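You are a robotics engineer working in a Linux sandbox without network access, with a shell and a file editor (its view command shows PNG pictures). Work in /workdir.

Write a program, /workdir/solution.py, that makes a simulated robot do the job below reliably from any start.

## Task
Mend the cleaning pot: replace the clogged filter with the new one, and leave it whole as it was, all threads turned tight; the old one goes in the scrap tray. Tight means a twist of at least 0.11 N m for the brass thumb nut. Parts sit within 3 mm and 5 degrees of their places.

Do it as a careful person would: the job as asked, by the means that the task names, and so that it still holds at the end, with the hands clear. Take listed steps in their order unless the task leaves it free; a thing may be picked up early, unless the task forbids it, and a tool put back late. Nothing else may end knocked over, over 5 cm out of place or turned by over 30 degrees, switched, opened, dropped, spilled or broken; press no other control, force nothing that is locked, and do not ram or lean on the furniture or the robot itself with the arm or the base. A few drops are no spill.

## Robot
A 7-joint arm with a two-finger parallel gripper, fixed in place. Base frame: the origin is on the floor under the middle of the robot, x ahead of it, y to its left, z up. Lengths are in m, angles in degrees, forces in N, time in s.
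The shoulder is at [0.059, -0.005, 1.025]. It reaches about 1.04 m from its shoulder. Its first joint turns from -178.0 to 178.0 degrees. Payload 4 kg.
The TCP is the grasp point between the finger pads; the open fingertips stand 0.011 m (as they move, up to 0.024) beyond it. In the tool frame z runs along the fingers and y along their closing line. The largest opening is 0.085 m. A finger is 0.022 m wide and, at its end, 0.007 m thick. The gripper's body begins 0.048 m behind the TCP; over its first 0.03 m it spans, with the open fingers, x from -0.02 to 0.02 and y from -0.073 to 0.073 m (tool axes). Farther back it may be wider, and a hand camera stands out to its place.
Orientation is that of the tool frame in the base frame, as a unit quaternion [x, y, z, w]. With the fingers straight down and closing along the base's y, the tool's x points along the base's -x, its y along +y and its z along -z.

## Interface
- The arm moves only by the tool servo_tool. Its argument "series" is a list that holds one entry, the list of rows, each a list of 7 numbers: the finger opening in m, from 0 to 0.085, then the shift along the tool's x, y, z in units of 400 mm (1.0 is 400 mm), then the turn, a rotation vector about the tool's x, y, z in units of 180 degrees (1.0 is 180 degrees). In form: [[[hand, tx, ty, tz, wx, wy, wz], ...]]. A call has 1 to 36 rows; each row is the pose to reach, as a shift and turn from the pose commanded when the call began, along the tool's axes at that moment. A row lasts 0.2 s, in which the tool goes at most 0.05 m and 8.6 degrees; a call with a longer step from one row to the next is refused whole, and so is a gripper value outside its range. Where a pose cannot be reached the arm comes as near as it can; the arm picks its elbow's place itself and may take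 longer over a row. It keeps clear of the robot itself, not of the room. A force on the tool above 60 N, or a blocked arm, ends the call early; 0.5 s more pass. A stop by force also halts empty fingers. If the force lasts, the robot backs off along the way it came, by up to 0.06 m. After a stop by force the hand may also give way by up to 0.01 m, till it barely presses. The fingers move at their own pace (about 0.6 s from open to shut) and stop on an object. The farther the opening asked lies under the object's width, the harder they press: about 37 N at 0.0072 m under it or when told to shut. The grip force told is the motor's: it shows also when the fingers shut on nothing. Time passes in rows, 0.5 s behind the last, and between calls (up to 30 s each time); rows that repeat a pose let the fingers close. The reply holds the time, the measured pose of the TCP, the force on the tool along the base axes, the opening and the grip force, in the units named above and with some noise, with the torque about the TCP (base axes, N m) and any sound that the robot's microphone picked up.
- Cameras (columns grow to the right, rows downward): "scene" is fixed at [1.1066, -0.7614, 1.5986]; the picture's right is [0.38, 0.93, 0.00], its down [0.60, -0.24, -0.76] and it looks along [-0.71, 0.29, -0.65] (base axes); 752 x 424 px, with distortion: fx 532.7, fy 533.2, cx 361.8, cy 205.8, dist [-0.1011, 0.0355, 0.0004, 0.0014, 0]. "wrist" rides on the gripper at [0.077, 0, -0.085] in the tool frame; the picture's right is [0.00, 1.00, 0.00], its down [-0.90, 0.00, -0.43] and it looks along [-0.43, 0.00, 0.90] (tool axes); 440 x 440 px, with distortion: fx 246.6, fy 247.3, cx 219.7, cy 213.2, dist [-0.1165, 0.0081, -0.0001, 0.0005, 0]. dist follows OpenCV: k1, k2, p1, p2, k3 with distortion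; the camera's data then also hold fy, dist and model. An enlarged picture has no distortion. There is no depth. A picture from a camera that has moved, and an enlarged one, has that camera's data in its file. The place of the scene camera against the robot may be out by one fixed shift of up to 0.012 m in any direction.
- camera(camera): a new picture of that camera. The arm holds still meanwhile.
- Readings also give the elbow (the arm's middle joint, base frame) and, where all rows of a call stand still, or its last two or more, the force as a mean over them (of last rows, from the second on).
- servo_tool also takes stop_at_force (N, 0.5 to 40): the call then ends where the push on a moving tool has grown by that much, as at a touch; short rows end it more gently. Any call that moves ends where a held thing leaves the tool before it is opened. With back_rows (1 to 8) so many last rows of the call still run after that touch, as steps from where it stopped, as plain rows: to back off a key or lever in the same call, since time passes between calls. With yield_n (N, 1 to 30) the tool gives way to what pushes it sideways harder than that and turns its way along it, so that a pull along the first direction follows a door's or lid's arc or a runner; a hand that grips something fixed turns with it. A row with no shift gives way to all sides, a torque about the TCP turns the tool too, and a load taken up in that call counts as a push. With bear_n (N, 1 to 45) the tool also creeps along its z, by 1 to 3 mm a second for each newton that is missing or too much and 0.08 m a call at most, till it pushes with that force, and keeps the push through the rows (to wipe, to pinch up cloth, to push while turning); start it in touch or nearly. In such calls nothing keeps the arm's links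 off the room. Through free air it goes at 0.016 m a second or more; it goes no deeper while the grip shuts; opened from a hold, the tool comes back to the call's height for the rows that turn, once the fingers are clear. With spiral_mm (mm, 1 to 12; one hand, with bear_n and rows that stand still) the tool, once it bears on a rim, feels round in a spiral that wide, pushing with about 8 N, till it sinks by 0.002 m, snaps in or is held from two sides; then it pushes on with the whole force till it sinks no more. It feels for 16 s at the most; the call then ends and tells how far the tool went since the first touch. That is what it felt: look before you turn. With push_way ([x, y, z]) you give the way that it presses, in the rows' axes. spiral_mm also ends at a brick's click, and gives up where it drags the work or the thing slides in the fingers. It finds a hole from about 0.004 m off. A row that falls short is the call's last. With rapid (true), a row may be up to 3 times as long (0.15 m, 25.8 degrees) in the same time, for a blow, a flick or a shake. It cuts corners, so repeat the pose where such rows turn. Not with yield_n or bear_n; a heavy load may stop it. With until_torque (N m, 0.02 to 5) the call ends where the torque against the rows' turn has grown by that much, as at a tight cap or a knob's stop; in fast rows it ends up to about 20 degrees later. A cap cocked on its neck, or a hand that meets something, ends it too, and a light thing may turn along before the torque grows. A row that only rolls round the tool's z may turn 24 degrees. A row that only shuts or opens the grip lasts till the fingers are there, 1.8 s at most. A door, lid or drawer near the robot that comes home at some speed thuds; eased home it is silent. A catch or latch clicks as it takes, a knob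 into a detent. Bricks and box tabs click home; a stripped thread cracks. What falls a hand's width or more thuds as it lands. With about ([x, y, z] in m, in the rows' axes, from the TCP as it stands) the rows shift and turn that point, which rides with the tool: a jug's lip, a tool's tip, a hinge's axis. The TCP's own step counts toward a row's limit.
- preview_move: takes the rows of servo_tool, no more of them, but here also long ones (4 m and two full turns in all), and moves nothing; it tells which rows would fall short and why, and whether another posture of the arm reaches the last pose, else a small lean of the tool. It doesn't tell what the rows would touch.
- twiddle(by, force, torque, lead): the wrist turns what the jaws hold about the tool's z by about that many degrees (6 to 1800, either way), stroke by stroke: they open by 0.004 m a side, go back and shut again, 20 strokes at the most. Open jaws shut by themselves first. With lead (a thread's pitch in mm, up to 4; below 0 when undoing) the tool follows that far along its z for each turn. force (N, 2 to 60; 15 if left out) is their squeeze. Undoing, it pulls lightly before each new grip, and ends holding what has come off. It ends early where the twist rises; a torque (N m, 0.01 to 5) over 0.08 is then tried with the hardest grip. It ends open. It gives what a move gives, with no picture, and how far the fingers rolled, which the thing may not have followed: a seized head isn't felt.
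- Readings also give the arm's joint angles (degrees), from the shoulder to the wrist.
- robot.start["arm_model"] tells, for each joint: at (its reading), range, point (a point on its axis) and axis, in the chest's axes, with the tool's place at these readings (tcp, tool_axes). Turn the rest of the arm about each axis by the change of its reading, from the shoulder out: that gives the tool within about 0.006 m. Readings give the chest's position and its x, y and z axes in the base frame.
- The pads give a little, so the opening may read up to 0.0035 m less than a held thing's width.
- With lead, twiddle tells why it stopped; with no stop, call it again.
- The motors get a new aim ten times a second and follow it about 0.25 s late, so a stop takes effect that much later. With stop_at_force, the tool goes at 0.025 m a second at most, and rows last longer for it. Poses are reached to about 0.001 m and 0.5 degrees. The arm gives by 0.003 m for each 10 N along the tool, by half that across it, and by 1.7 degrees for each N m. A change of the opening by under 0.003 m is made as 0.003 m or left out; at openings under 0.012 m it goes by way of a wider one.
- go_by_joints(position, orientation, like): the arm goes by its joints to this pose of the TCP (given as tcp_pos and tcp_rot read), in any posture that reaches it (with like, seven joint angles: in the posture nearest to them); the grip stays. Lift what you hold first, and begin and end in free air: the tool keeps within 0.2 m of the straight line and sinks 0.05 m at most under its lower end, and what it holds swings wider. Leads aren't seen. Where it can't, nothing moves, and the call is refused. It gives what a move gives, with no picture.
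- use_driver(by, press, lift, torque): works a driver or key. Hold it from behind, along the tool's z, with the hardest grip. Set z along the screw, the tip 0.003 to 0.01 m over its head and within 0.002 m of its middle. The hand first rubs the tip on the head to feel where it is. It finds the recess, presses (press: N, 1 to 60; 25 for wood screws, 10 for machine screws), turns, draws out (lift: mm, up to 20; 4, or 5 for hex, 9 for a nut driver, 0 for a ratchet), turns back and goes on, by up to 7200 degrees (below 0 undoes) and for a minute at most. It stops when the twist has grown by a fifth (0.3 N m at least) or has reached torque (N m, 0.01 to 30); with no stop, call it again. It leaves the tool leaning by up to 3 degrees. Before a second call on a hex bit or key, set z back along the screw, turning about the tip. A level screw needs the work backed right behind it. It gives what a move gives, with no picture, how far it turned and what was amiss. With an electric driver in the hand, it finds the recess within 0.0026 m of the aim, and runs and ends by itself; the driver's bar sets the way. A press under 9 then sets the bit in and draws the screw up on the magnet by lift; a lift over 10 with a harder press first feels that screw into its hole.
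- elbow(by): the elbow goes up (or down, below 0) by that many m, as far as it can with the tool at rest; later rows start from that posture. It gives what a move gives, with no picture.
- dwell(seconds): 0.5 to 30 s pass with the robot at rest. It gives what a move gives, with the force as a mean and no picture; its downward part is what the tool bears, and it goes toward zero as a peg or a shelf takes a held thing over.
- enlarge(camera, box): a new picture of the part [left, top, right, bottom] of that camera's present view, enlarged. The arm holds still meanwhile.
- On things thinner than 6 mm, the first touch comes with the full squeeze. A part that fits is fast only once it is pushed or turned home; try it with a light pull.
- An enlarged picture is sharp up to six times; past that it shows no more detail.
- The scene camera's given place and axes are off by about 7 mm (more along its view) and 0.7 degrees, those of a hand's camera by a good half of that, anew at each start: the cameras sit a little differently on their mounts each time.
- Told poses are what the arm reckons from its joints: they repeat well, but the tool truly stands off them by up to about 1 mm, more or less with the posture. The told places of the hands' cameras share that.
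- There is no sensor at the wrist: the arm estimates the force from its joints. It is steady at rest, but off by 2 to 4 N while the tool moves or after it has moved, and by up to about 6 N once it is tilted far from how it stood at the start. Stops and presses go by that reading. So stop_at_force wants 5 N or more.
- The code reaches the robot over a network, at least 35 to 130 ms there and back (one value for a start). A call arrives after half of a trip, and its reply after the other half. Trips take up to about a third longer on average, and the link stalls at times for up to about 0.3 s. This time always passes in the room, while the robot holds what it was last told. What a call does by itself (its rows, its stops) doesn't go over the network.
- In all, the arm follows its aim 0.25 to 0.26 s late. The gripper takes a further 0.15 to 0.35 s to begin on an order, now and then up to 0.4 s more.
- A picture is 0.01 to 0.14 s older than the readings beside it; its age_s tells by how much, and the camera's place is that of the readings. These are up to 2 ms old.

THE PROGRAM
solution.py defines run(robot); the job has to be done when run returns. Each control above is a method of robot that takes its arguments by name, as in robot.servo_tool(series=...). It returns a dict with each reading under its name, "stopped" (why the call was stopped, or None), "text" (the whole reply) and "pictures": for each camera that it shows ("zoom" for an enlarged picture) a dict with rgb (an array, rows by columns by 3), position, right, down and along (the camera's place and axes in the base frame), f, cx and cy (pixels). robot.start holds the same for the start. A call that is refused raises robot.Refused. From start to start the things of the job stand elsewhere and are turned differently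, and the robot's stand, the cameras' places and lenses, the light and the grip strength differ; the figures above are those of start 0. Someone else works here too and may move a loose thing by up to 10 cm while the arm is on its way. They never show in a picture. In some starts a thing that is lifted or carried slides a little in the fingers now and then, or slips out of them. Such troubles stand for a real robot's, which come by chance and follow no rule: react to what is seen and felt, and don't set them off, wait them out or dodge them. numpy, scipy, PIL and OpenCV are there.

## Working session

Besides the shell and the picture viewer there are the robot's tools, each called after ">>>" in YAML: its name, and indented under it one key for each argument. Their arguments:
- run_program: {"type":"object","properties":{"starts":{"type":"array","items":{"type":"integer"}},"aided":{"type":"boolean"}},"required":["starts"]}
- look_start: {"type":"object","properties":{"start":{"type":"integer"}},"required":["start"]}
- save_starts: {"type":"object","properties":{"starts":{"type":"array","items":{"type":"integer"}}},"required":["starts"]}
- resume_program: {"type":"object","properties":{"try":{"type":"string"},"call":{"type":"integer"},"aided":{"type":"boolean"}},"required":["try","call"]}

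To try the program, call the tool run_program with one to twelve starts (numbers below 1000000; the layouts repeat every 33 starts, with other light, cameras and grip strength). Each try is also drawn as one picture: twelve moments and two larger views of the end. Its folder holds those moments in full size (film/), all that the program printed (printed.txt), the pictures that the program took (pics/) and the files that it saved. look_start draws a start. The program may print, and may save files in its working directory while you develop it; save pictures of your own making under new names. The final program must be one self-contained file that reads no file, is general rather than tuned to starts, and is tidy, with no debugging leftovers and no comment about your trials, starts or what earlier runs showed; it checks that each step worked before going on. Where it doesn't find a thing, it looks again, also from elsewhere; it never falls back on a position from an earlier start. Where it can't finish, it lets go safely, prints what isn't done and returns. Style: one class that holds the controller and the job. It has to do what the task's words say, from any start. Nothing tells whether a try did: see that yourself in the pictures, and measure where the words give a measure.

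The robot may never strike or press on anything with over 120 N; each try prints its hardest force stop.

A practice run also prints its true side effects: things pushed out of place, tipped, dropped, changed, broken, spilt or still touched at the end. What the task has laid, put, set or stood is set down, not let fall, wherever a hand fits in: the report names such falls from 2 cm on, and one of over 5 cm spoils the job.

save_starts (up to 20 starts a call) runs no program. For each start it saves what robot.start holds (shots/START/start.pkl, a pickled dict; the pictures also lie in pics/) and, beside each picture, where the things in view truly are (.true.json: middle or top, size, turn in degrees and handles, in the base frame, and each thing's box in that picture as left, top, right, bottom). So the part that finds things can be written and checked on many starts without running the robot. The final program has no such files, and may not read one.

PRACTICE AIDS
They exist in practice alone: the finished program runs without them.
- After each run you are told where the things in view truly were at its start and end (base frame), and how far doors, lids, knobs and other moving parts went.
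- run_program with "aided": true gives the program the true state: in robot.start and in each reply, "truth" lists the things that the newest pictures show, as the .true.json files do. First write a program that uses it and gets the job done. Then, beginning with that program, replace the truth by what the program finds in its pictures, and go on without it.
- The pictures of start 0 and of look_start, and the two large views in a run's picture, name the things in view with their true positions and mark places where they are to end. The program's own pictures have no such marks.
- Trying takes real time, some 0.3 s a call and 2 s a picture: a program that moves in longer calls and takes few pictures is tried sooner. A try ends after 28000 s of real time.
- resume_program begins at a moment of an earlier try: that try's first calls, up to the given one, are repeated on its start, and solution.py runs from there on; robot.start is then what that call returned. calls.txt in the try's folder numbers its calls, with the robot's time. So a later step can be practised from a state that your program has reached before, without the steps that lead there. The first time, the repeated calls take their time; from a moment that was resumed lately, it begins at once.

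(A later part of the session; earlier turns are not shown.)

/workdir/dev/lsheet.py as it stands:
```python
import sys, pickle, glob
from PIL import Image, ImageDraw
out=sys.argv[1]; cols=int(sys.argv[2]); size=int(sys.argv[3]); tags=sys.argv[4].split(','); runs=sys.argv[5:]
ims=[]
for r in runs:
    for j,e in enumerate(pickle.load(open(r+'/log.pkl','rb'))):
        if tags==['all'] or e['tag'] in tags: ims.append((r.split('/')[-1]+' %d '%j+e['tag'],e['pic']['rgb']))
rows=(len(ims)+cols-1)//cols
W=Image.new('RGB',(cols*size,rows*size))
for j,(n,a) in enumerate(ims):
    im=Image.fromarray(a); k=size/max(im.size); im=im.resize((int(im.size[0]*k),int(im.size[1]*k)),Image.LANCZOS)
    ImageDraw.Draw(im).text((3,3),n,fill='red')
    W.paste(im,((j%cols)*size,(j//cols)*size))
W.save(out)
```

```bash
cd /workdir && for s in 14 1 9; do echo "#### $s"; cut -c1-300 runs/013_start$s/log.txt | grep -v 'guard' | sed 's/lean \[[^]]*\]//; s/q4,7 [-0-9.]* [-0-9.]*//'; done
```

```text
#### 14
step [0, 0, 0] [0.  0.1 0.2] [0. 0. 0.] 4.8
step [0, 0, 0] [ 0.   0.  -0.1] [0. 0. 0.] 6.4
step [0.3, 0, 0] [0. 0. 0.] [0. 0. 0.] 7.2
step [0.3, 0, 0] [0. 0. 0.] [0. 0. 0.] 8.0
step [0.3, 0, 0] [0. 0. 0.] [0. 0. 0.] 8.9
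step [0.3, 0, 0] [1.5 0.5 0.2] [0. 0. 0.] 9.7
step [0.3, 0, 0] [-0.2 -0.1 -0.1] [0. 0. 0.] 10.5
step [-0.3, 0, 0] [0. 0. 0.] [0. 0. 0.] 11.3
step [-0.3, 0, 0] [-1.4 -0.4 -0.3] [0. 0. 0.] 12.2
step [-0.3, 0, 0] [0.2 0.1 0.2] [0. 0. 0.] 13.0
step [-0.3, 0, 0] [-0.1  0.  -0.1] [0. 0. 0.] 13.8
step [-0.3, 0, 0] [0.1 0.  0. ] [0. 0. 0.] 14.6
step [0, 0.3, 0] [-0.1  0.   0. ] [0. 0. 0.] 15.4
step [0, 0.3, 0] [-0.8  0.5  0.3] [0. 0. 0.] 16.3
step [0, 0.3, 0] [0.1 0.  0.1] [0. 0. 0.] 17.1
step [0, 0.3, 0] [ 0.7  0.7 -0.5] [0. 0. 0.] 17.9
step [0, 0.3, 0] [0.  0.  0.3] [0. 0. 0.] 18.7
step [0, -0.3, 0] [ 0.   0.  -0.1] [0. 0. 0.] 19.5
step [0, -0.3, 0] [-0.6 -0.5  0.3] [0. 0. 0.] 20.4
step [0, -0.3, 0] [ 0.   0.  -0.2] [0. 0. 0.] 21.2
step [0, -0.3, 0] [ 0.  -0.1  0.1] [0. 0. 0.] 22.0
step [0, -0.3, 0] [ 0.8 -0.4 -0.3] [0. 0. 0.] 22.8
step [0, 0, -4] [ 0.2 -0.2 -3.6] [0. 0. 0.] 23.8
step [0, 0, -4] [-1.1  0.6 -4.2] [ 0.1  -0.06  0.  ] 24.8
step [0, 0, -4] [ 0.2 -0.2 -3.2] [0. 0. 0.] 25.9
step [0.4, 0, -2] [ 0.9 -0.9 -3.1] [-0.1   0.06 -0.  ] 26.9
step [0.4, 0, -2] [ 0.3  0.  -1.6] [0. 0. 0.] 27.9
step [-0.4, 0, -2] [-0.8  0.4 -1.8] [0. 0. 0.] 28.9
step [-0.4, 0, -2] [ 0.1  0.2 -1.9] [0. 0. 0.] 30.0
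step [0, 0.4, -2] [-0.1  0.  -2.2] [ 0.1  -0.06  0.  ] 31.0
step [0, 0.4, -2] [-0.4  0.5 -2.1] [0. 0. 0.] 32.0
step [0, -0.4, -2] [ 0.2 -0.3 -2.1] [0. 0. 0.] 33.0
step [0, -0.4, -2] [ 0.   0.  -1.8] [-0.1   0.06 -0.  ] 34.0
== at t 35.2 p [0.2948, -0.5559, 0.8844] yaw 112.8  F [0.1, -1.4, 1.5] T [0.24, -0.02, 0.03] o 0.0452 0.0  
== tw 0.10 t 47.2 p [0.2956, -0.5558, 0.8848] yaw 106.5  F [1.56, 0.49, -0.31] T [-0.14, 0.08, -0.06] o 0.0388 0.0  fingers rolled: 1.0 | strokes: 2 | stopped: the twist at the wrist rose to the torque asked for
      cleaning pot [0.299, -0.555, 0.803] -175.0 0
      brass thumb nut [0.295, -0.556, 0.866] 179.0 0
== tw 0.15 t 59.0 p [0.2956, -0.556, 0.885] yaw 100.3  F [1.72, 0.1, 0.75] T [-0.03, 0.26, 0.05] o 0.0388 0.1  fingers rolled: 1.0 | strokes: 2 | stopped: the twist at the wrist rose to the torque asked for
      cleaning pot [0.299, -0.555, 0.803] -175.0 0
      brass thumb nut [0.295, -0.556, 0.866] 174.0 0
== tw 0.20 t 70.9 p [0.2956, -0.5561, 0.8851] yaw 96.8  F [0.24, -1.69, 1.83] T [0.04, -0.01, 0.04] o 0.0388 0.1  fingers rolled: 1.0 | strokes: 2 | stopped: the twist at the wrist rose to the torque asked for
      cleaning pot [0.299, -0.555, 0.803] -175.0 0
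      brass thumb nut [0.295, -0.556, 0.866] 171.0 0
== tw 0.25 t 82.8 p [0.2955, -0.5563, 0.8853] yaw 90.0  F [1.27, -1.37, 1.31] T [0.23, 0.06, 0.1] o 0.0388 0.0  fingers rolled: 1.0 | strokes: 2 | stopped: the twist at the wrist rose to the torque asked for
      cleaning pot [0.299, -0.555, 0.803] -175.0 0
      brass thumb nut [0.295, -0.556, 0.866] 165.0 0
== tw 0.30 t 94.7 p [0.2954, -0.5563, 0.8853] yaw 87.8  F [0.37, 0.29, -0.69] T [-0.2, 0.08, 0.09] o 0.0388 0.1  fingers rolled: 1.0 | strokes: 2 | stopped: the twist at the wrist rose to the torque asked for
      cleaning pot [0.299, -0.555, 0.803] -177.0 0
      brass thumb nut [0.295, -0.556, 0.866] 163.0 0
== tw 0.40 t 108.7 p [0.296, -0.5563, 0.8858] yaw 53.6  F [0.19, -0.51, 1.07] T [0.01, -0.03, -0.06] o 0.0388 0.1  fingers rolled: 25.0 | strokes: 2
      cleaning pot [0.298, -0.557, 0.803] 161.0 0
      brass thumb nut [0.295, -0.556, 0.866] 133.0 0
== tw 0.60 t 115.3 p [0.2955, -0.5561, 0.8864] yaw 28.8  F [-0.62, 0.22, 0.55] T [-0.05, -0.15, 0.08] o 0.0392 0.0  fingers rolled: 25.0 | strokes: 1
      cleaning pot [0.299, -0.558, 0.803] 140.0 0
      brass thumb nut [0.296, -0.555, 0.866] 111.0 0
== tw 1.00 t 120.9 p [0.2951, -0.556, 0.8871] yaw 3.8  F [1.8, 0.05, 0.5] T [-0.17, 0.17, -0.11] o 0.0388 0.1  fingers rolled: 25.0 | strokes: 1
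      cleaning pot [0.299, -0.558, 0.803] 132.0 0
      brass thumb nut [0.296, -0.556, 0.866] 103.0 0
== grip t 122.3 p [0.2951, -0.5558, 0.8872] yaw 3.7  F [1.93, -0.33, 1.43] T [0.13, 0.27, -0.18] o 0.026 36.9  
== bear t 123.9 p [0.2951, -0.5558, 0.8872] yaw 3.7  F [1.42, 1.49, 8.93] T [0.23, 0.25, -0.2] o 0.026 37.0  
== roll 10 t 125.0 p [0.2959, -0.5555, 0.8856] yaw -16.0  F [0.0, 2.0, 7.4] T [0.0, -0.05, 0.3] o 0.0264 36.7  
      cleaning pot [0.299, -0.559, 0.803] 131.0 0
      brass thumb nut [0.297, -0.556, 0.866] 102.0 0
== bear t 126.8 p [0.2959, -0.5555, 0.8856] yaw -16.3  F [-1.46, 5.64, 17.85] T [0.09, -0.04, 0.16] o 0.0264 36.8  
== roll 20 t 127.9 p [0.2969, -0.5559, 0.8814] yaw -35.6  F [2.4, 4.8, 15.5] T [0.0, 0.46, 0.5] o 0.0256 36.7  
      cleaning pot [0.299, -0.559, 0.803] 131.0 0
      brass thumb nut [0.297, -0.556, 0.866] 102.0 0
== bear t 129.7 p [0.2972, -0.5558, 0.8808] yaw -36.2  F [0.77, 8.98, 26.84] T [0.09, 0.27, 0.1] o 0.0256 37.0  
== roll 30 t 130.8 p [0.2974, -0.556, 0.8807] yaw -55.5  F [-0.5, 8.3, 30.5] T [0.1, 0.34, 0.31] o 0.0256 36.8  
      cleaning pot [0.299, -0.559, 0.803] 131.0 0
      brass thumb nut [0.297, -0.556, 0.866] 82.0 0
#### 1
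step [0, 0, 0] [0.1 0.1 0.2] [-0.16 -0.04 -0.16] 4.7
step [0, 0, 0] [ 0.   0.  -0.1] [ 0.16  0.04 -0.  ] 6.2
step [0.3, 0, 0] [0. 0. 0.] [0. 0. 0.] 7.0
step [0.3, 0, 0] [0.9 0.8 0.1] [0.   0.   0.16] 7.7
step [0.3, 0, 0] [-0.1 -0.1  0. ] [-0.16 -0.04 -0.16] 8.4
step [0.3, 0, 0] [0. 0. 0.] [ 0.16  0.04 -0.  ] 9.2
step [0.3, 0, 0] [0. 0. 0.] [0. 0. 0.] 9.9
step [-0.3, 0, 0] [0. 0. 0.] [0. 0. 0.] 10.7
step [-0.3, 0, 0] [0. 0. 0.] [0. 0. 0.] 11.4
step [-0.3, 0, 0] [0. 0. 0.] [0. 0. 0.] 12.2
step [-0.3, 0, 0] [0. 0. 0.] [0. 0. 0.] 12.9
step [-0.3, 0, 0] [-0.7 -0.7  0.1] [0. 0. 0.] 13.6
step [0, 0.3, 0] [0.1 0.1 0. ] [0. 0. 0.] 14.4
step [0, 0.3, 0] [-0.8  0.7 -0.1] [-0.16 -0.04  0.  ] 15.1
step [0, 0.3, 0] [ 1.   0.5 -0.1] [ 0.16  0.04 -0.  ] 15.8
step [0, 0.3, 0] [0.  0.  0.1] [-0.16 -0.04  0.  ] 16.6
step [0, 0.3, 0] [-0.6  0.8  0.1] [0. 0. 0.] 17.3
step [0, -0.3, 0] [ 0.6 -0.5  0. ] [ 0.16  0.04 -0.  ] 18.1
step [0, -0.3, 0] [ 0.1 -0.1 -0.1] [0. 0. 0.] 18.8
step [0, -0.3, 0] [0.  0.  0.1] [-0.16 -0.04  0.  ] 19.6
step [0, -0.3, 0] [0. 0. 0.] [ 0.16  0.04 -0.  ] 20.3
step [0, -0.3, 0] [-0.6 -1.5 -0.2] [0. 0. 0.] 21.0
step [0, 0, -4] [ 0.1 -0.1 -4. ] [0. 0. 0.] 22.0
step [0, 0, -4] [-0.1  0.2 -3.9] [0. 0. 0.] 22.9
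step [0, 0, -4] [ 0.  -0.4 -4.2] [-0.16 -0.04  0.  ] 23.9
step [0.4, 0, -2] [ 1.   0.9 -2.2] [0.16 0.04 0.16] 24.8
step [0.4, 0, -2] [-0.1 -0.2 -1.1] [-0.   -0.   -0.16] 25.7
step [-0.4, 0, -2] [ 0.   0.  -2.6] [0. 0. 0.] 26.7
step [-0.4, 0, -2] [-0.9 -0.8 -1.9] [0. 0. 0.] 27.6
step [0, 0.4, -2] [ 0.5  1.3 -2.1] [-0.16 -0.04  0.  ] 28.6
step [0, 0.4, -2] [ 0.1 -0.1 -2.3] [ 0.16  0.04 -0.  ] 29.5
step [0, -0.4, -2] [ 0.  0. -2.] [0. 0. 0.] 30.5
step [0, -0.4, -2] [-0.1 -0.2 -2. ] [0. 0. 0.] 31.4
== at t 34.5 p [0.2869, -0.4398, 0.8848] yaw 117.2  F [1.5, -1.4, 1.0] T [0.36, 0.08, -0.09] o 0.0452 0.0  
== tw 0.10 t 46.1 p [0.2866, -0.4403, 0.8846] yaw 110.4  F [1.95, -0.71, -1.22] T [0.21, 0.1, -0.18] o 0.0388 0.1  fingers rolled: 2.0 | strokes: 2 | stopped: the twist at the wrist rose to the torque asked for
      cleaning pot [0.29, -0.44, 0.803] -172.0 0
      brass thumb nut [0.287, -0.44, 0.866] -177.0 0
== tw 0.15 t 57.7 p [0.2866, -0.4403, 0.8848] yaw 105.0  F [1.03, -0.27, -0.99] T [0.0, 0.06, -0.06] o 0.0388 0.0  fingers rolled: 2.0 | strokes: 2 | stopped: the twist at the wrist rose to the torque asked for
      cleaning pot [0.29, -0.44, 0.803] -172.0 0
      brass thumb nut [0.287, -0.44, 0.866] 178.0 0
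== tw 0.20 t 69.5 p [0.2866, -0.4406, 0.885] yaw 95.8  F [1.13, 0.87, -3.01] T [0.01, 0.11, 0.06] o 0.0388 0.0  fingers rolled: 1.0 | strokes: 2 | stopped: the twist at the wrist rose to the torque asked for
      cleaning pot [0.29, -0.44, 0.803] -172.0 0
      brass thumb nut [0.287, -0.44, 0.866] 170.0 0
== tw 0.25 t 81.1 p [0.2865, -0.4406, 0.885] yaw 91.9  F [1.51, 1.27, -0.98] T [-0.13, 0.19, -0.12] o 0.0388 0.0  fingers rolled: 1.0 | strokes: 2 | stopped: the twist at the wrist rose to the torque asked for
      cleaning pot [0.29, -0.44, 0.803] -174.0 0
      brass thumb nut [0.287, -0.44, 0.866] 167.0 0
== tw 0.30 t 93.0 p [0.2866, -0.4406, 0.8851] yaw 88.1  F [1.29, -1.37, -1.45] T [0.33, 0.22, -0.07] o 0.0388 0.0  fingers rolled: 1.0 | strokes: 2 | stopped: the twist at the wrist rose to the torque asked for
      cleaning pot [0.29, -0.44, 0.803] -175.0 0
      brass thumb nut [0.287, -0.44, 0.866] 163.0 0
== tw 0.40 t 99.7 p [0.2864, -0.4408, 0.8858] yaw 63.2  F [1.27, -0.82, -3.94] T [0.3, 0.0, -0.2] o 0.0388 0.1  fingers rolled: 25.0 | strokes: 1
      cleaning pot [0.291, -0.441, 0.803] 169.0 0
      brass thumb nut [0.287, -0.44, 0.866] 141.0 0
== tw 0.60 t 105.8 p [0.2864, -0.4404, 0.8867] yaw 37.8  F [0.82, 0.48, -0.87] T [-0.14, 0.11, -0.12] o 0.0388 0.1  fingers rolled: 25.0 | strokes: 1
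      cleaning pot [0.29, -0.442, 0.803] 147.0 0
      brass thumb nut [0.287, -0.44, 0.866] 117.0 0
== tw 1.00 t 111.2 p [0.2867, -0.4405, 0.8876] yaw 13.1  F [-0.36, -0.42, -1.2] T [0.42, -0.06, -0.14] o 0.0388 0.0  fingers rolled: 25.0 | strokes: 1
      cleaning pot [0.29, -0.443, 0.803] 122.0 0
      brass thumb nut [0.288, -0.44, 0.866] 93.0 0
== grip t 112.4 p [0.2867, -0.4405, 0.8876] yaw 13.2  F [-0.53, -0.88, 0.05] T [0.46, -0.07, -0.1] o 0.0258 43.3  
== bear t 114.0 p [0.2867, -0.4405, 0.8876] yaw 13.3  F [-1.71, 1.48, 8.96] T [0.49, -0.06, -0.06] o 0.0258 42.6  
== roll 10 t 115.2 p [0.287, -0.4403, 0.8859] yaw -6.9  F [1.2, 1.6, 6.4] T [0.06, 0.31, -0.17] o 0.0258 43.0  
      cleaning pot [0.29, -0.443, 0.803] 122.0 0
      brass thumb nut [0.288, -0.44, 0.866] 92.0 0
== bear t 116.7 p [0.287, -0.4403, 0.8855] yaw -7.3  F [-0.1, 5.16, 18.33] T [0.19, 0.31, -0.37] o 0.0258 42.8  
== roll 20 t 117.8 p [0.2875, -0.4401, 0.8821] yaw -26.6  F [2.5, 5.2, 16.5] T [-0.08, 0.62, 0.11] o 0.0258 42.8  
      cleaning pot [0.29, -0.443, 0.803] 122.0 0
      brass thumb nut [0.288, -0.44, 0.866] 85.0 0
== bear t 119.4 p [0.2875, -0.4402, 0.882] yaw -26.9  F [1.42, 8.38, 28.37] T [0.12, 0.63, -0.03] o 0.0258 42.9  
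== roll 30 t 120.5 p [0.2878, -0.4402, 0.882] yaw -46.4  F [-1.3, 7.7, 29.0] T [0.06, 0.17, 0.22] o 0.0258 42.8  
      cleaning pot [0.29, -0.443, 0.803] 122.0 0
      brass thumb nut [0.288, -0.44, 0.866] 65.0 0
#### 9
step [0, 0, 0] [0.  0.1 0. ] [0. 0. 0.] 4.8
step [0, 0, 0] [ 0.   0.1 -0.1] [0. 0. 0.] 6.3
step [0.3, 0, 0] [ 0.2  0.6 -0.4] [0. 0. 0.] 7.3
step [0.3, 0, 0] [0.2 0.1 0.5] [0. 0. 0.] 8.1
step [0.3, 0, 0] [ 0.   0.  -0.2] [0. 0. 0.] 8.9
step [0.3, 0, 0] [ 1.2 -0.1 -0.3] [0. 0. 0.] 9.7
step [0.3, 0, 0] [-0.2 -0.1  0.2] [0. 0. 0.] 10.5
step [-0.3, 0, 0] [0. 0. 0.] [0. 0. 0.] 11.3
step [-0.3, 0, 0] [0. 0. 0.] [0. 0. 0.] 12.1
step [-0.3, 0, 0] [-0.9  0.1  0.4] [-0.06 -0.1   0.  ] 12.8
step [-0.3, 0, 0] [ 0.1  0.1 -0.2] [ 0.06  0.1  -0.  ] 13.6
step [-0.3, 0, 0] [0. 0. 0.] [0. 0. 0.] 14.4
step [0, 0.3, 0] [0. 0. 0.] [0. 0. 0.] 15.2
step [0, 0.3, 0] [-1.2  0.5  0.2] [-0.06 -0.1   0.  ] 16.0
step [0, 0.3, 0] [0.1 0.  0. ] [ 0.06  0.1  -0.  ] 16.8
step [0, 0.3, 0] [ 0.   0.1 -0.1] [0. 0. 0.] 17.6
step [0, 0.3, 0] [0.5 0.8 0. ] [0. 0. 0.] 18.3
step [0, -0.3, 0] [-0.1 -0.2  0.1] [0. 0. 0.] 19.1
step [0, -0.3, 0] [-0.3 -0.7 -0.3] [0. 0. 0.] 19.9
step [0, -0.3, 0] [0.1 0.1 0. ] [0. 0. 0.] 20.7
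step [0, -0.3, 0] [0.  0.  0.1] [0. 0. 0.] 21.5
step [0, -0.3, 0] [ 0.9 -0.5 -0.2] [0. 0. 0.] 22.2
step [0, 0, -4] [-0.6 -0.6 -4.1] [0. 0. 0.] 23.2
step [0, 0, -4] [-0.2  0.  -3.8] [0. 0. 0.] 24.2
step [0, 0, -4] [ 0.3  0.  -3.8] [0. 0. 0.] 25.2
step [0.4, 0, -2] [-0.1  0.  -2.5] [0. 0. 0.] 26.2
step [0.4, 0, -2] [ 1.1  0.7 -2.2] [0. 0. 0.] 27.2
step [-0.4, 0, -2] [-0.1 -0.4 -1. ] [0. 0. 0.] 28.1
step [-0.4, 0, -2] [-1.4  0.  -2.3] [0. 0. 0.] 29.1
step [0, 0.4, -2] [ 0.6  0.  -1.7] [0. 0. 0.] 30.1
step [0, 0.4, -2] [ 0.   0.7 -1.9] [-0.06 -0.1   0.  ] 31.1
step [0, -0.4, -2] [-0.2 -0.1 -2.4] [ 0.06  0.1  -0.  ] 32.1
step [0, -0.4, -2] [-0.4 -0.8 -2.2] [0. 0. 0.] 33.1
== at t 39.2 p [0.3265, -0.6164, 0.8844] yaw 113.6  F [1.2, -0.2, -0.1] T [0.04, 0.12, -0.02] o 0.0451 0.1  
== tw 0.10 t 51.1 p [0.3272, -0.6173, 0.8851] yaw 101.9  F [1.23, -1.06, -1.08] T [0.14, 0.01, 0.06] o 0.0395 0.1  fingers rolled: 2.0 | strokes: 2 | stopped: the twist at the wrist rose to the torque asked for
      cleaning pot [0.329, -0.62, 0.803] 120.0 0
      brass thumb nut [0.327, -0.617, 0.866] 115.0 0
== tw 0.15 t 62.9 p [0.3272, -0.6173, 0.8852] yaw 94.5  F [2.02, -1.61, -0.49] T [0.3, 0.14, -0.05] o 0.0388 0.1  fingers rolled: 1.0 | strokes: 2 | stopped: the twist at the wrist rose to the torque asked for
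      cleaning pot [0.329, -0.62, 0.803] 120.0 0
      brass thumb nut [0.327, -0.617, 0.866] 109.0 0
== tw 0.20 t 74.5 p [0.3272, -0.6173, 0.8852] yaw 91.0  F [1.6, -1.41, 0.06] T [0.33, 0.18, 0.05] o 0.0388 0.2  fingers rolled: 1.0 | strokes: 2 | stopped: the twist at the wrist rose to the torque asked for
      cleaning pot [0.329, -0.62, 0.803] 120.0 0
      brass thumb nut [0.327, -0.617, 0.866] 106.0 0
== tw 0.25 t 86.2 p [0.3271, -0.6173, 0.8852] yaw 85.7  F [2.49, -1.52, -0.66] T [0.36, 0.25, -0.02] o 0.0388 0.0  fingers rolled: 2.0 | strokes: 2 | stopped: the twist at the wrist rose to the torque asked for
      cleaning pot [0.329, -0.62, 0.803] 120.0 0
      brass thumb nut [0.327, -0.617, 0.866] 100.0 0
== tw 0.30 t 97.9 p [0.327, -0.6175, 0.885] yaw 79.9  F [1.16, 0.28, -0.71] T [-0.01, 0.19, -0.13] o 0.0388 0.1  fingers rolled: 1.0 | strokes: 2 | stopped: the twist at the wrist rose to the torque asked for
      cleaning pot [0.329, -0.62, 0.803] 119.0 0
      brass thumb nut [0.327, -0.617, 0.866] 95.0 0
== tw 0.40 t 104.1 p [0.327, -0.6168, 0.8856] yaw 55.2  F [1.32, -0.83, -1.5] T [0.23, -0.04, -0.08] o 0.0388 0.1  fingers rolled: 25.0 | strokes: 1
      cleaning pot [0.329, -0.62, 0.803] 101.0 0
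      brass thumb nut [0.329, -0.617, 0.866] 75.0 0
== tw 0.60 t 110.3 p [0.3277, -0.6172, 0.886] yaw 30.4  F [0.07, -0.71, 0.54] T [0.19, 0.03, 0.0] o 0.0392 0.1  fingers rolled: 25.0 | strokes: 1
      cleaning pot [0.329, -0.62, 0.803] 93.0 0
      brass thumb nut [0.329, -0.617, 0.866] 66.0 0
== tw 1.00 t 115.9 p [0.3277, -0.6173, 0.8862] yaw 5.3  F [0.97, -0.63, 0.08] T [0.38, 0.12, 0.02] o 0.0399 0.0  fingers rolled: 25.0 | strokes: 1
      cleaning pot [0.328, -0.62, 0.803] 81.0 0
      brass thumb nut [0.328, -0.617, 0.866] 54.0 0
== grip t 117.1 p [0.3277, -0.617, 0.8861] yaw 5.4  F [1.43, -1.19, -0.18] T [0.38, 0.14, 0.05] o 0.0259 34.5  
== bear t 118.7 p [0.3277, -0.617, 0.8861] yaw 5.5  F [0.33, 1.29, 8.36] T [0.49, 0.16, 0.1] o 0.0259 34.8  
== roll 10 t 119.8 p [0.3283, -0.6171, 0.8839] yaw -14.7  F [1.1, 3.2, 6.8] T [0.33, 0.21, 0.03] o 0.0259 34.7  
      cleaning pot [0.328, -0.62, 0.803] 81.0 0
      brass thumb nut [0.328, -0.617, 0.866] 54.0 0
== bear t 121.5 p [0.3288, -0.6172, 0.882] yaw -14.8  F [-0.54, 6.83, 15.93] T [0.47, 0.11, -0.04] o 0.0259 35.2  
== roll 20 t 122.6 p [0.3275, -0.6166, 0.8818] yaw -34.2  F [-1.6, 5.8, 20.4] T [0.62, 0.18, 0.18] o 0.0252 34.8  
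      cleaning pot [0.328, -0.62, 0.803] 81.0 0
      brass thumb nut [0.328, -0.617, 0.866] 40.0 0
== bear t 124.4 p [0.3276, -0.6168, 0.8818] yaw -34.6  F [-2.4, 9.92, 27.99] T [0.49, 0.22, 0.19] o 0.0252 34.9  
== roll 30 t 125.7 p [0.3282, -0.617, 0.8815] yaw -54.3  F [-3.8, 13.0, 29.4] T [0.37, 0.08, 0.22] o 0.0252 34.6  
      cleaning pot [0.328, -0.621, 0.804] 80.0 0
      brass thumb nut [0.329, -0.617, 0.866] 21.0 0
```

```bash
cd /workdir && python - <<'E'
import pickle, numpy as np
L=pickle.load(open('runs/012_start14/log.pkl','rb'))
for e in L[:3]+L[15:16]+L[-1:]:
    p=e['pic']; print(e['tag'], p['rgb'].shape, {k:v for k,v in p.items() if k!='rgb'}, e['r']['tcp_pos'], e['r']['tcp_rot'])
for i in (1,2,9,21,28,14):
    L=pickle.load(open(f'runs/011_start{i}/log.pkl','rb'))
    print(i,[(e['tag'],e['r']['tcp_pos'][2],e['pic']['rgb'].shape[0]) for e in L])
E
python dev/lsheet.py pics/s.png 7 280 all runs/011_start{1,2,9,21,28,14}; cat dev/e6.py
```

```text
part (440, 440, 3) {'position': array([ 0.2329, -0.5099,  0.9725]), 'right': array([0.6096, 0.7928, 0.0045]), 'down': array([ 0.714 , -0.5514,  0.4314]), 'along': array([ 0.3445, -0.2598, -0.9021]), 'f': 786.4, 'cx': 220.9, 'cy': 56.4, 'age_s': 0.044} [0.2944, -0.5557, 0.8884] [0.321, 0.947, 0.002, 0.002]
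nut_held (440, 440, 3) {'position': array([ 0.2926, -0.4793,  1.0111]), 'right': array([ 0.9992,  0.0407, -0.0029]), 'down': array([ 0.038 , -0.9018,  0.4303]), 'along': array([ 0.015 , -0.4301, -0.9026]), 'f': 733.4, 'cx': 220.6, 'cy': 108.9, 'age_s': 0.036} [0.2961, -0.5553, 0.9264] [0.692, 0.722, 0.0, -0.001]
nut_low (440, 440, 3) {'position': array([ 0.3114, -0.4744,  0.862 ]), 'right': array([-8.846e-01, -4.662e-01,  8.000e-04]), 'down': array([-0.4202,  0.798 ,  0.4321]), 'along': array([-0.202 ,  0.3819, -0.9019]), 'f': 761.2, 'cx': 220.9, 'cy': 51.4, 'age_s': 0.027} [0.2761, -0.4061, 0.7782] [0.857, -0.516, -0.001, 0.0]
stud_scene (421, 752, 3) {'position': array([ 0.7272, -0.7087,  1.432 ]), 'right': array([0.6052, 0.796 , 0.    ]), 'down': array([ 0.5649, -0.4295, -0.7046]), 'along': array([-0.5609,  0.4265, -0.7096]), 'f': 3113.9, 'cx': 975.2, 'cy': -273.4, 'age_s': 0.069} [0.295, -0.5559, 0.899] [0.999, 0.047, 0.0, 0.0]
end (440, 440, 3) {'position': array([ 0.3138, -0.6308,  1.0199]), 'right': array([-9.675e-01, -2.530e-01,  9.000e-04]), 'down': array([-0.2283,  0.8743,  0.4285]), 'along': array([-0.1092,  0.4144, -0.9035]), 'f': 246.6, 'cx': 219.7, 'cy': 213.2, 'fy': 247.3, 'dist': array([-1.165e-01,  8.100e-03, -1.000e-04,  5.000e-04,  0.000e+00]), 'model': 'radial', 'age_s': 0.029} [0.2944, -0.5561, 0.9355] [0.792, -0.61, 0.001, 0.0]
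1 [('high', 0.996, 440), ('grip', 0.996, 421), ('c0', 0.9215, 440), ('c1', 0.9201, 440), ('grip', 0.9201, 421), ('c2', 0.9217, 440), ('touch', 0.8979, 440), ('fil', 0.9388, 440), ('fil', 0.9388, 440)]
2 [('high', 0.9968, 440), ('grip', 0.9968, 421), ('c0', 0.9204, 440), ('c1', 0.9208, 440), ('grip', 0.9208, 421), ('c2', 0.9206, 440), ('touch', 0.8978, 440), ('fil', 0.9409, 440), ('fil', 0.9409, 440)]
9 [('high', 0.9966, 440), ('grip', 0.9966, 421), ('c0', 0.9209, 440), ('c1', 0.9206, 440), ('grip', 0.9206, 421), ('c2', 0.9215, 440), ('touch', 0.8978, 440), ('fil', 0.9408, 440), ('fil', 0.9408, 440)]
21 [('high', 0.9965, 440), ('grip', 0.9965, 421), ('c0', 0.9205, 440), ('c1', 0.921, 440), ('grip', 0.921, 421), ('c2', 0.9211, 440), ('touch', 0.898, 440), ('fil', 0.9377, 440), ('fil', 0.9377, 440)]
28 [('high', 0.9956, 440), ('grip', 0.9956, 421), ('c0', 0.9221, 440), ('c1', 0.9204, 440), ('grip', 0.9204, 421), ('c2', 0.9207, 440), ('touch', 0.898, 440), ('fil', 0.9416, 440), ('fil', 0.9416, 440)]
14 [('high', 0.9961, 440), ('grip', 0.9961, 421), ('c0', 0.9215, 440), ('c1', 0.9204, 440), ('grip', 0.9204, 421), ('c2', 0.921, 440), ('touch', 0.8973, 440), ('fil', 0.94, 440), ('fil', 0.94, 440)]
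def run(robot):
    b = B(robot)
    T = {t['name']: t for t in robot.start['truth']}
    nut = np.array(T['brass thumb nut']['centre']); fil = np.array(T['new filter']['centre'])
    y = b.heading(nut) + 180
    b.move(nut + [0, 0, 0.13], y); b.show('high')
    b.cam('high')
    b.zoom('grip', b.p + [0, 0, 0.07], 0.14, 'scene')
    b.move(nut + [0, 0, 0.055], y); b.show('near')
    b.note(robot.dwell(seconds=1)); b.show('dwell')
    b.zoom('c0', nut - [0,0,0.015], 0.04)
    b.move(nut + [0, 0, 0.055], y+100); b.show('near')
    b.zoom('c1', nut - [0,0,0.015], 0.04)
    b.zoom('grip', b.p + [0, 0, 0.07], 0.14, 'scene')
    b.move(nut + [0, 0, 0.055], y-100); b.show('near')
    b.zoom('c2', nut - [0,0,0.015], 0.04)
    b.move(nut + [0, 0, 0.055], y, hand=0.0); b.show('near')
    for i in range(3):
        b.move(nut + [0, 0, 0.040], y); b.show('corr')
    b.move(nut + [0, 0, 0.020], y, step=0.002, stop_at_force=6); b.show('touch')
    b.note(robot.dwell(seconds=0.5)); b.show('dwell')
    b.zoom('touch', nut, 0.04)
    b.move(nut + [0, 0, 0.075], y, hand=0.085); b.show('up')
    y = b.heading(fil) + 180
    b.move([*fil[:2], 0.94], y); b.show('fil')
    b.things(b.cam('fil'))
    b.zoom('fil', fil, 0.04)
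```

View /workdir/pics/s.png

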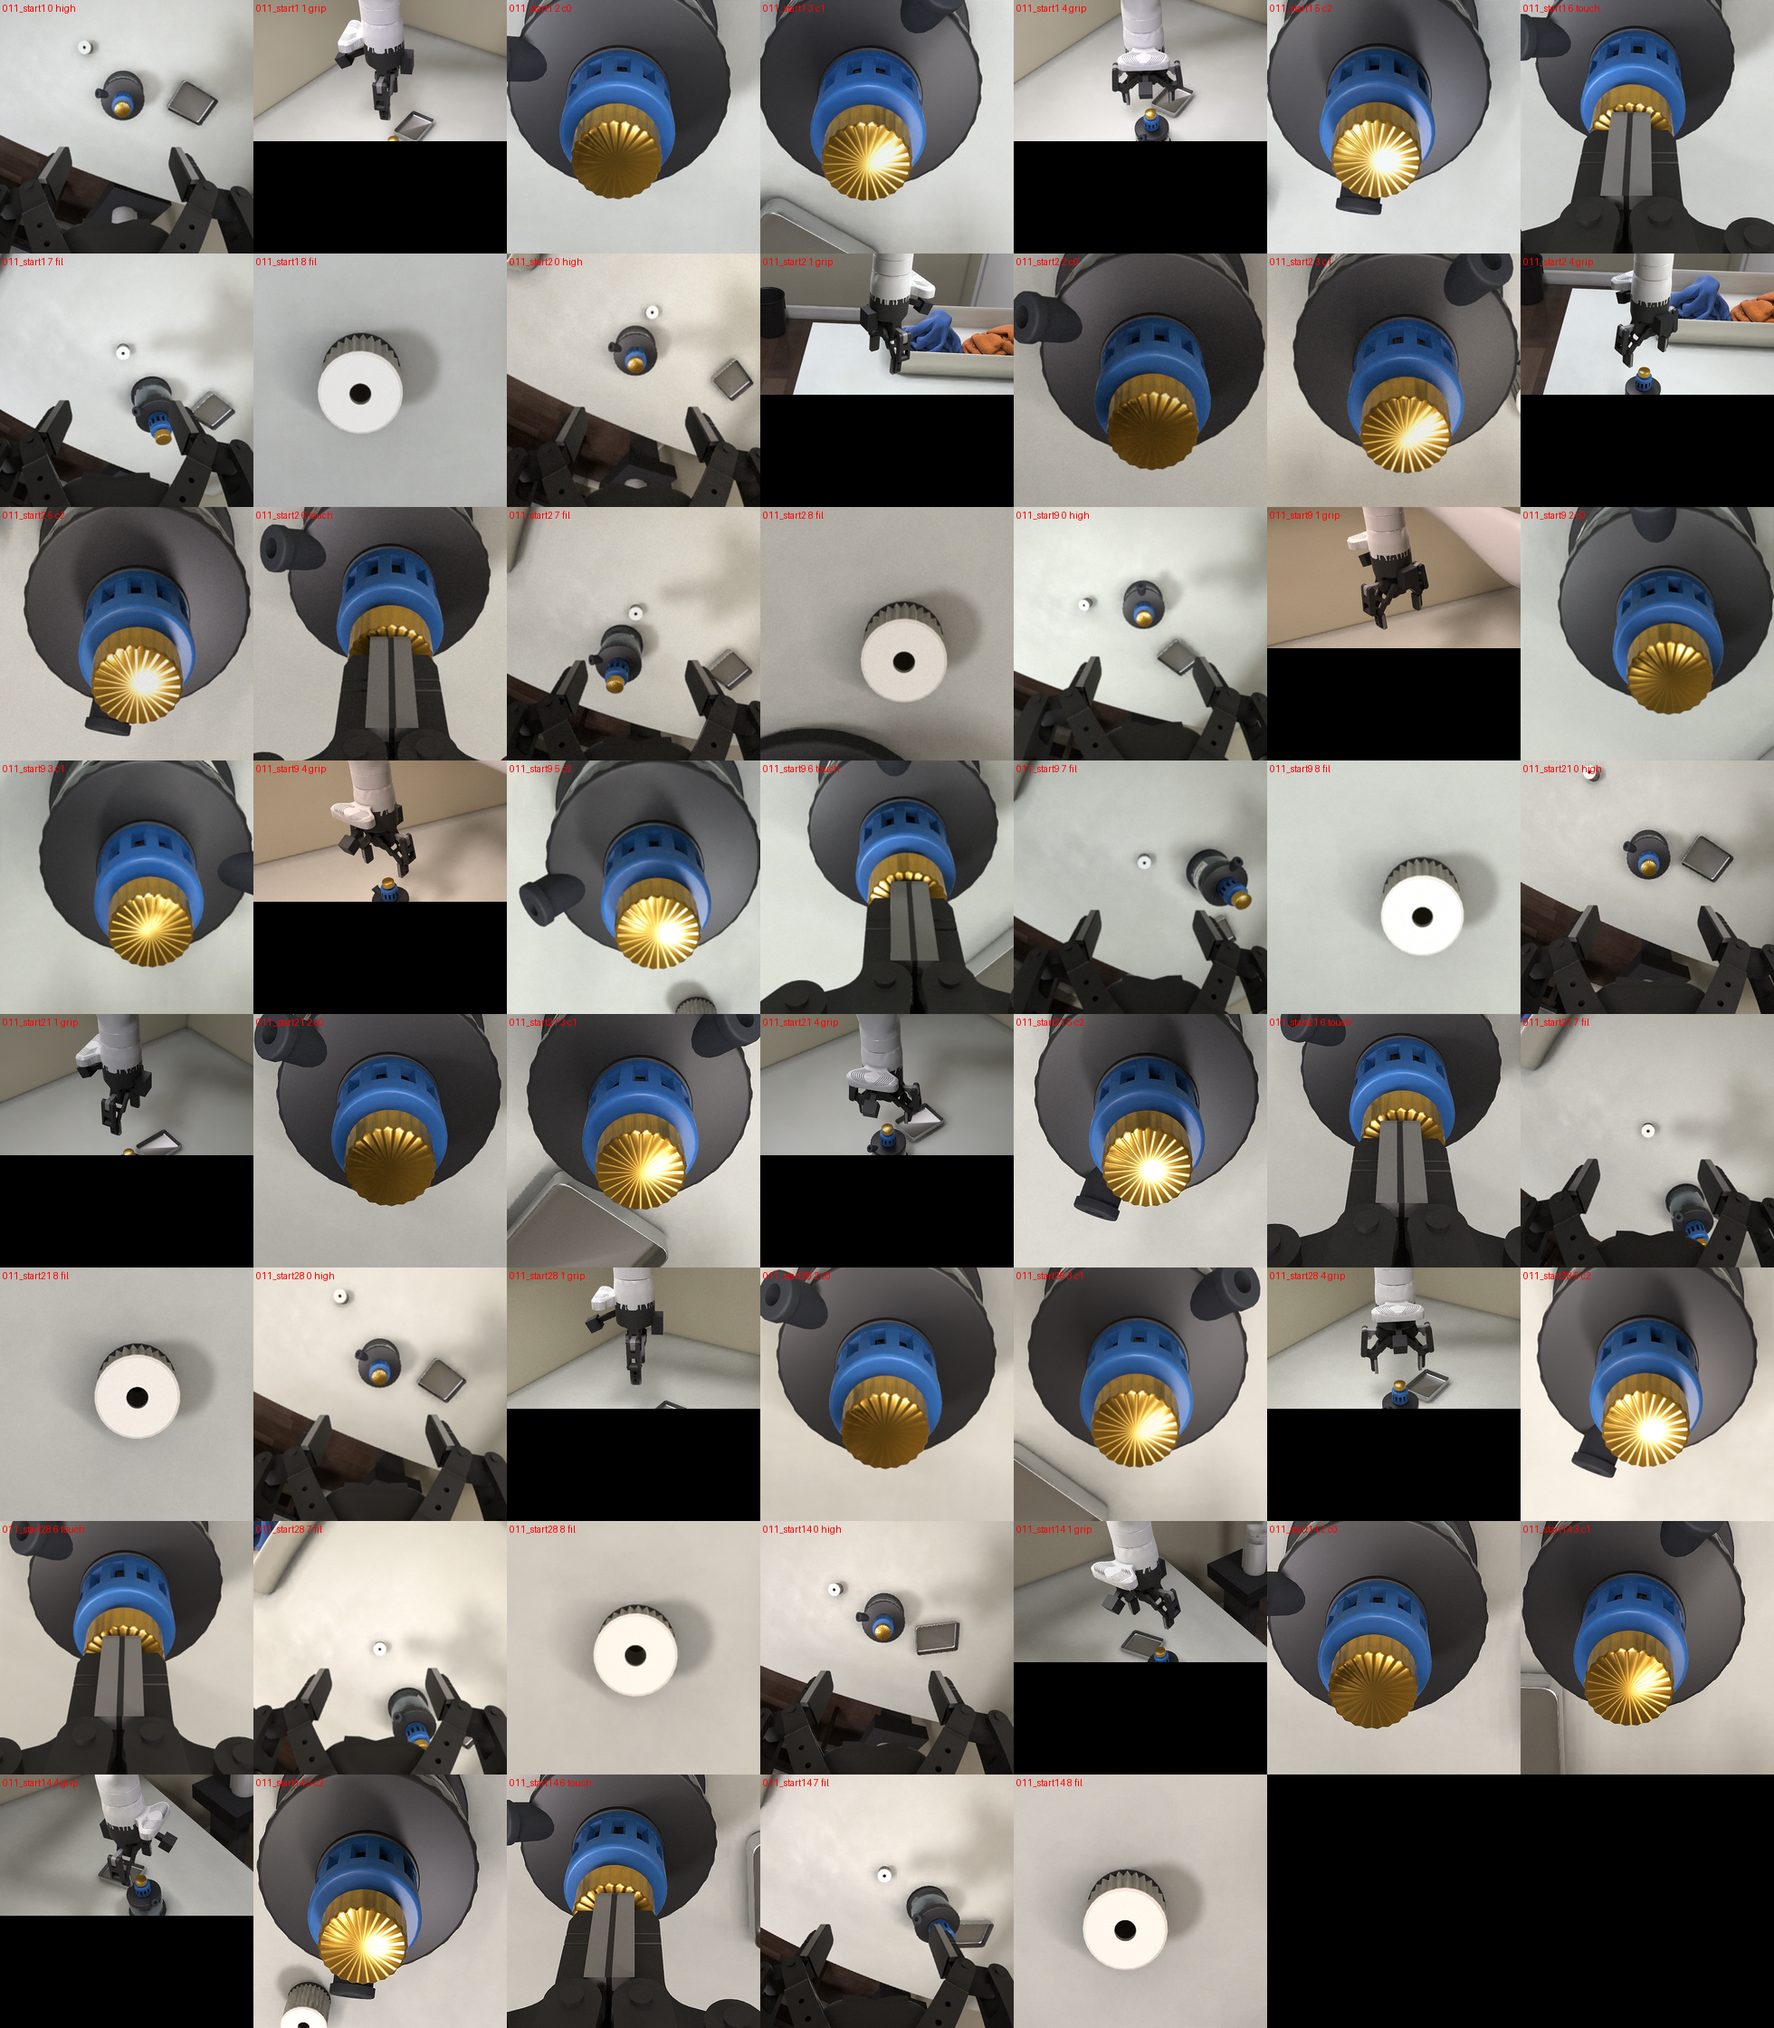

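```bash
cd /workdir && ls runs/013_start14 runs/013_start14/pics | head -40; head -c 1200 runs/013_start14/calls.txt; tail -n 5 runs/013_start14/calls.txt; cat runs/013_start14/pics/*zoom.json | head -c 600; python - <<'E'
import json, numpy as np
for i in range(33):
    T={t['name']:t for t in json.load(open(f'shots/{i}/pics/000_scene.true.json'))['things']}
    p=np.array(T['brass thumb nut']['centre'][:2]); f=np.array(T['new filter']['centre'][:2]); t=T.get('scrap tray'); t=np.array(t.get('top',t.get('centre'))[:2]) if t else np.array([9,9])
    sh=np.array([.06,0]); n=np.linalg.norm
    print(i,p,f,t,'r %.2f %.2f %.2f'%(n(p-sh),n(f-sh),n(t-sh)),'d %.3f %.3f %.3f'%(n(p-f),n(p-t),n(f-t)))
E
```

```text
runs/013_start14:
calls.txt
film
film.png
log.pkl
log.txt
pics
printed.txt
solution.py

runs/013_start14/pics:
000_scene.json
000_scene.png
000_wrist.json
000_wrist.png
044_zoom.json
044_zoom.png
047_zoom.json
047_zoom.png
050_zoom.json
050_zoom.png
053_zoom.json
053_zoom.png
056_zoom.json
056_zoom.png
059_zoom.json
059_zoom.png
062_zoom.json
062_zoom.png
064_zoom.json
064_zoom.png
069_zoom.json
069_zoom.png
072_zoom.json
072_zoom.png
076_zoom.json
076_zoom.png
1 4.0 s servo_tool
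2 4.8 s servo_tool
3 6.4 s servo_tool
4 7.2 s servo_tool
5 8.0 s servo_tool
6 8.9 s servo_tool
7 9.7 s servo_tool
8 10.5 s servo_tool
9 11.3 s servo_tool
10 12.2 s servo_tool
11 13.0 s servo_tool
12 13.8 s servo_tool
13 14.6 s servo_tool
14 15.4 s servo_tool
15 16.3 s servo_tool
16 17.1 s servo_tool
17 17.9 s servo_tool
18 18.7 s servo_tool
19 19.5 s servo_tool
20 20.4 s servo_tool
21 21.2 s servo_tool
22 22.0 s servo_tool
23 22.8 s servo_tool
24 23.8 s servo_tool
25 24.8 s servo_tool
26 25.9 s servo_tool
27 26.9 s servo_tool
28 27.9 s servo_tool
29 28.9 s servo_tool
30 30.0 s servo_tool
31 31.0 s servo_tool
32 32.0 s servo_tool
33 33.0 s servo_tool
34 34.0 s servo_tool
35 35.2 s servo_tool
36 47.2 s twiddle
37 47.3 s enlarge
38 59.0 s twiddle
39 59.1 s enlarge
40 70.9 s twiddle
41 71.1 s enlarge
42 82.8 s twiddle
43 82.9 s enlarge
44 94.7 s twiddle
45 94.9 s enlarge
46 108.7 s twiddle
47 108.8 s enlarge
48 115.3 s twiddle
49 115.4 s enlarge
50 120.9 s twiddle
51 121.0 s enlarge
52 122.3 s servo_tool
53 123.9 s servo_tool
54 125.0 s servo_tool
55 125.2 s enlarge
56 126.8 s servo_tool
57 127.9 s servo_tool
58 128.0 s enlarge
59 129.7 s servo_tool
60 130.8 s servo_57 127.9 s servo_tool
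58 128.0 s enlarge
59 129.7 s servo_tool
60 130.8 s servo_tool
61 131.1 s enlarge
{"position": [0.3171, -0.63, 0.969], "right": [-0.9592, -0.2826, -0.0011], "down": [-0.2557, 0.8662, 0.4294], "along": [-0.1204, 0.4122, -0.9031], "f": 787.8, "cx": 217.4, "cy": 64.7, "age_s": 0.051}{"position": [0.3088, -0.632, 0.969], "right": [-0.9844, -0.1759, -0.0024], "down": [-0.1599, 0.8892, 0.4287], "along": [-0.0733, 0.4224, -0.9035], "f": 787.8, "cx": 217.4, "cy": 64.7, "age_s": 0.022}{"position": [0.3041, -0.6329, 0.9692], "right": [-0.9933, -0.116, -0.003], "down": [-0.106, 0.8971, 0.429], "along": [-0.047, 0.4264, -0.9033], "f": 787.8, "cx": 217.4, "cy": 64.7, "age_s": 0.046}{"po0 [ 0.333 -0.64 ] [ 0.464 -0.644] [ 0.171 -0.611] r 0.70 0.76 0.62 d 0.131 0.165 0.295
1 [ 0.287 -0.44 ] [ 0.401 -0.489] [ 0.121 -0.494] r 0.50 0.60 0.50 d 0.124 0.175 0.280
2 [ 0.371 -0.55 ] [ 0.378 -0.633] [ 0.093 -0.604] r 0.63 0.71 0.60 d 0.083 0.283 0.286
3 [ 0.153 -0.366] [ 0.311 -0.539] [ 0.021 -0.528] r 0.38 0.59 0.53 d 0.234 0.209 0.290
4 [ 0.276 -0.662] [ 0.375 -0.584] [ 0.068 -0.587] r 0.70 0.66 0.59 d 0.126 0.221 0.307
5 [ 0.151 -0.65 ] [ 0.344 -0.641] [ 0.015 -0.638] r 0.66 0.70 0.64 d 0.193 0.137 0.329
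6 [ 0.279 -0.546] [ 0.429 -0.655] [ 0.12  -0.596] r 0.59 0.75 0.60 d 0.185 0.167 0.315
7 [ 0.17  -0.596] [ 0.317 -0.643] [ 0.01 -0.62] r 0.61 0.69 0.62 d 0.154 0.162 0.308
8 [ 0.291 -0.644] [ 0.433 -0.565] [ 0.141 -0.555] r 0.68 0.68 0.56 d 0.162 0.174 0.292
9 [ 0.327 -0.617] [ 0.454 -0.554] [ 0.162 -0.504] r 0.67 0.68 0.51 d 0.142 0.200 0.296
10 [ 0.329 -0.445] [ 0.354 -0.588] [ 0.063 -0.543] r 0.52 0.66 0.54 d 0.145 0.283 0.294
11 [ 0.247 -0.602] [ 0.369 -0.529] [ 0.061 -0.537] r 0.63 0.61 0.54 d 0.142 0.197 0.308
12 [ 0.163 -0.417] [ 0.335 -0.557] [ 0.021 -0.493] r 0.43 0.62 0.49 d 0.222 0.161 0.320
13 [ 0.285 -0.536] [ 0.382 -0.539] [ 0.068 -0.503] r 0.58 0.63 0.50 d 0.097 0.219 0.316
14 [ 0.295 -0.556] [ 0.417 -0.568] [ 0.146 -0.551] r 0.60 0.67 0.56 d 0.123 0.149 0.272
15 [ 0.394 -0.498] [ 0.385 -0.636] [ 0.085 -0.597] r 0.60 0.71 0.60 d 0.138 0.324 0.303
16 [ 0.197 -0.494] [ 0.378 -0.57 ] [ 0.069 -0.582] r 0.51 0.65 0.58 d 0.196 0.155 0.309
17 [ 0.309 -0.545] [ 0.378 -0.646] [ 0.072 -0.656] r 0.60 0.72 0.66 d 0.122 0.262 0.306
18 [ 0.192 -0.683] [ 0.375 -0.62 ] [ 0.065 -0.638] r 0.70 0.70 0.64 d 0.194 0.135 0.311
19 [ 0.242 -0.547] [ 0.44  -0.553] [ 0.111 -0.525] r 0.58 0.67 0.53 d 0.198 0.133 0.330
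20 [ 0.405 -0.58 ] [ 0.375 -0.69 ] [ 0.085 -0.655] r 0.67 0.76 0.66 d 0.114 0.329 0.292
21 [ 0.352 -0.513] [ 0.533 -0.596] [ 0.217 -0.568] r 0.59 0.76 0.59 d 0.199 0.146 0.317
22 [ 0.292 -0.632] [ 0.441 -0.637] [ 0.114 -0.591] r 0.67 0.74 0.59 d 0.149 0.183 0.330
23 [ 0.315 -0.589] [ 0.465 -0.651] [9 9] r 0.64 0.77 12.69 d 0.162 12.937 12.884
24 [ 0.29  -0.492] [ 0.423 -0.548] [ 0.115 -0.491] r 0.54 0.66 0.49 d 0.144 0.175 0.313
25 [ 0.365 -0.626] [ 0.437 -0.471] [ 0.111 -0.447] r 0.70 0.60 0.45 d 0.171 0.311 0.327
26 [ 0.307 -0.597] [ 0.438 -0.543] [ 0.12  -0.525] r 0.65 0.66 0.53 d 0.142 0.200 0.319
27 [ 0.356 -0.574] [ 0.453 -0.477] [ 0.184 -0.457] r 0.65 0.62 0.47 d 0.137 0.208 0.270
28 [ 0.388 -0.568] [ 0.522 -0.644] [ 0.221 -0.597] r 0.66 0.79 0.62 d 0.154 0.169 0.305
29 [ 0.289 -0.654] [ 0.492 -0.545] [ 0.182 -0.496] r 0.69 0.70 0.51 d 0.230 0.191 0.314
30 [ 0.257 -0.459] [ 0.41  -0.535] [ 0.114 -0.538] r 0.50 0.64 0.54 d 0.171 0.163 0.296
31 [ 0.285 -0.523] [ 0.417 -0.543] [ 0.122 -0.519] r 0.57 0.65 0.52 d 0.134 0.163 0.296
32 [ 0.298 -0.591] [ 0.328 -0.698] [ 0.025 -0.644] r 0.64 0.75 0.64 d 0.111 0.278 0.308
```

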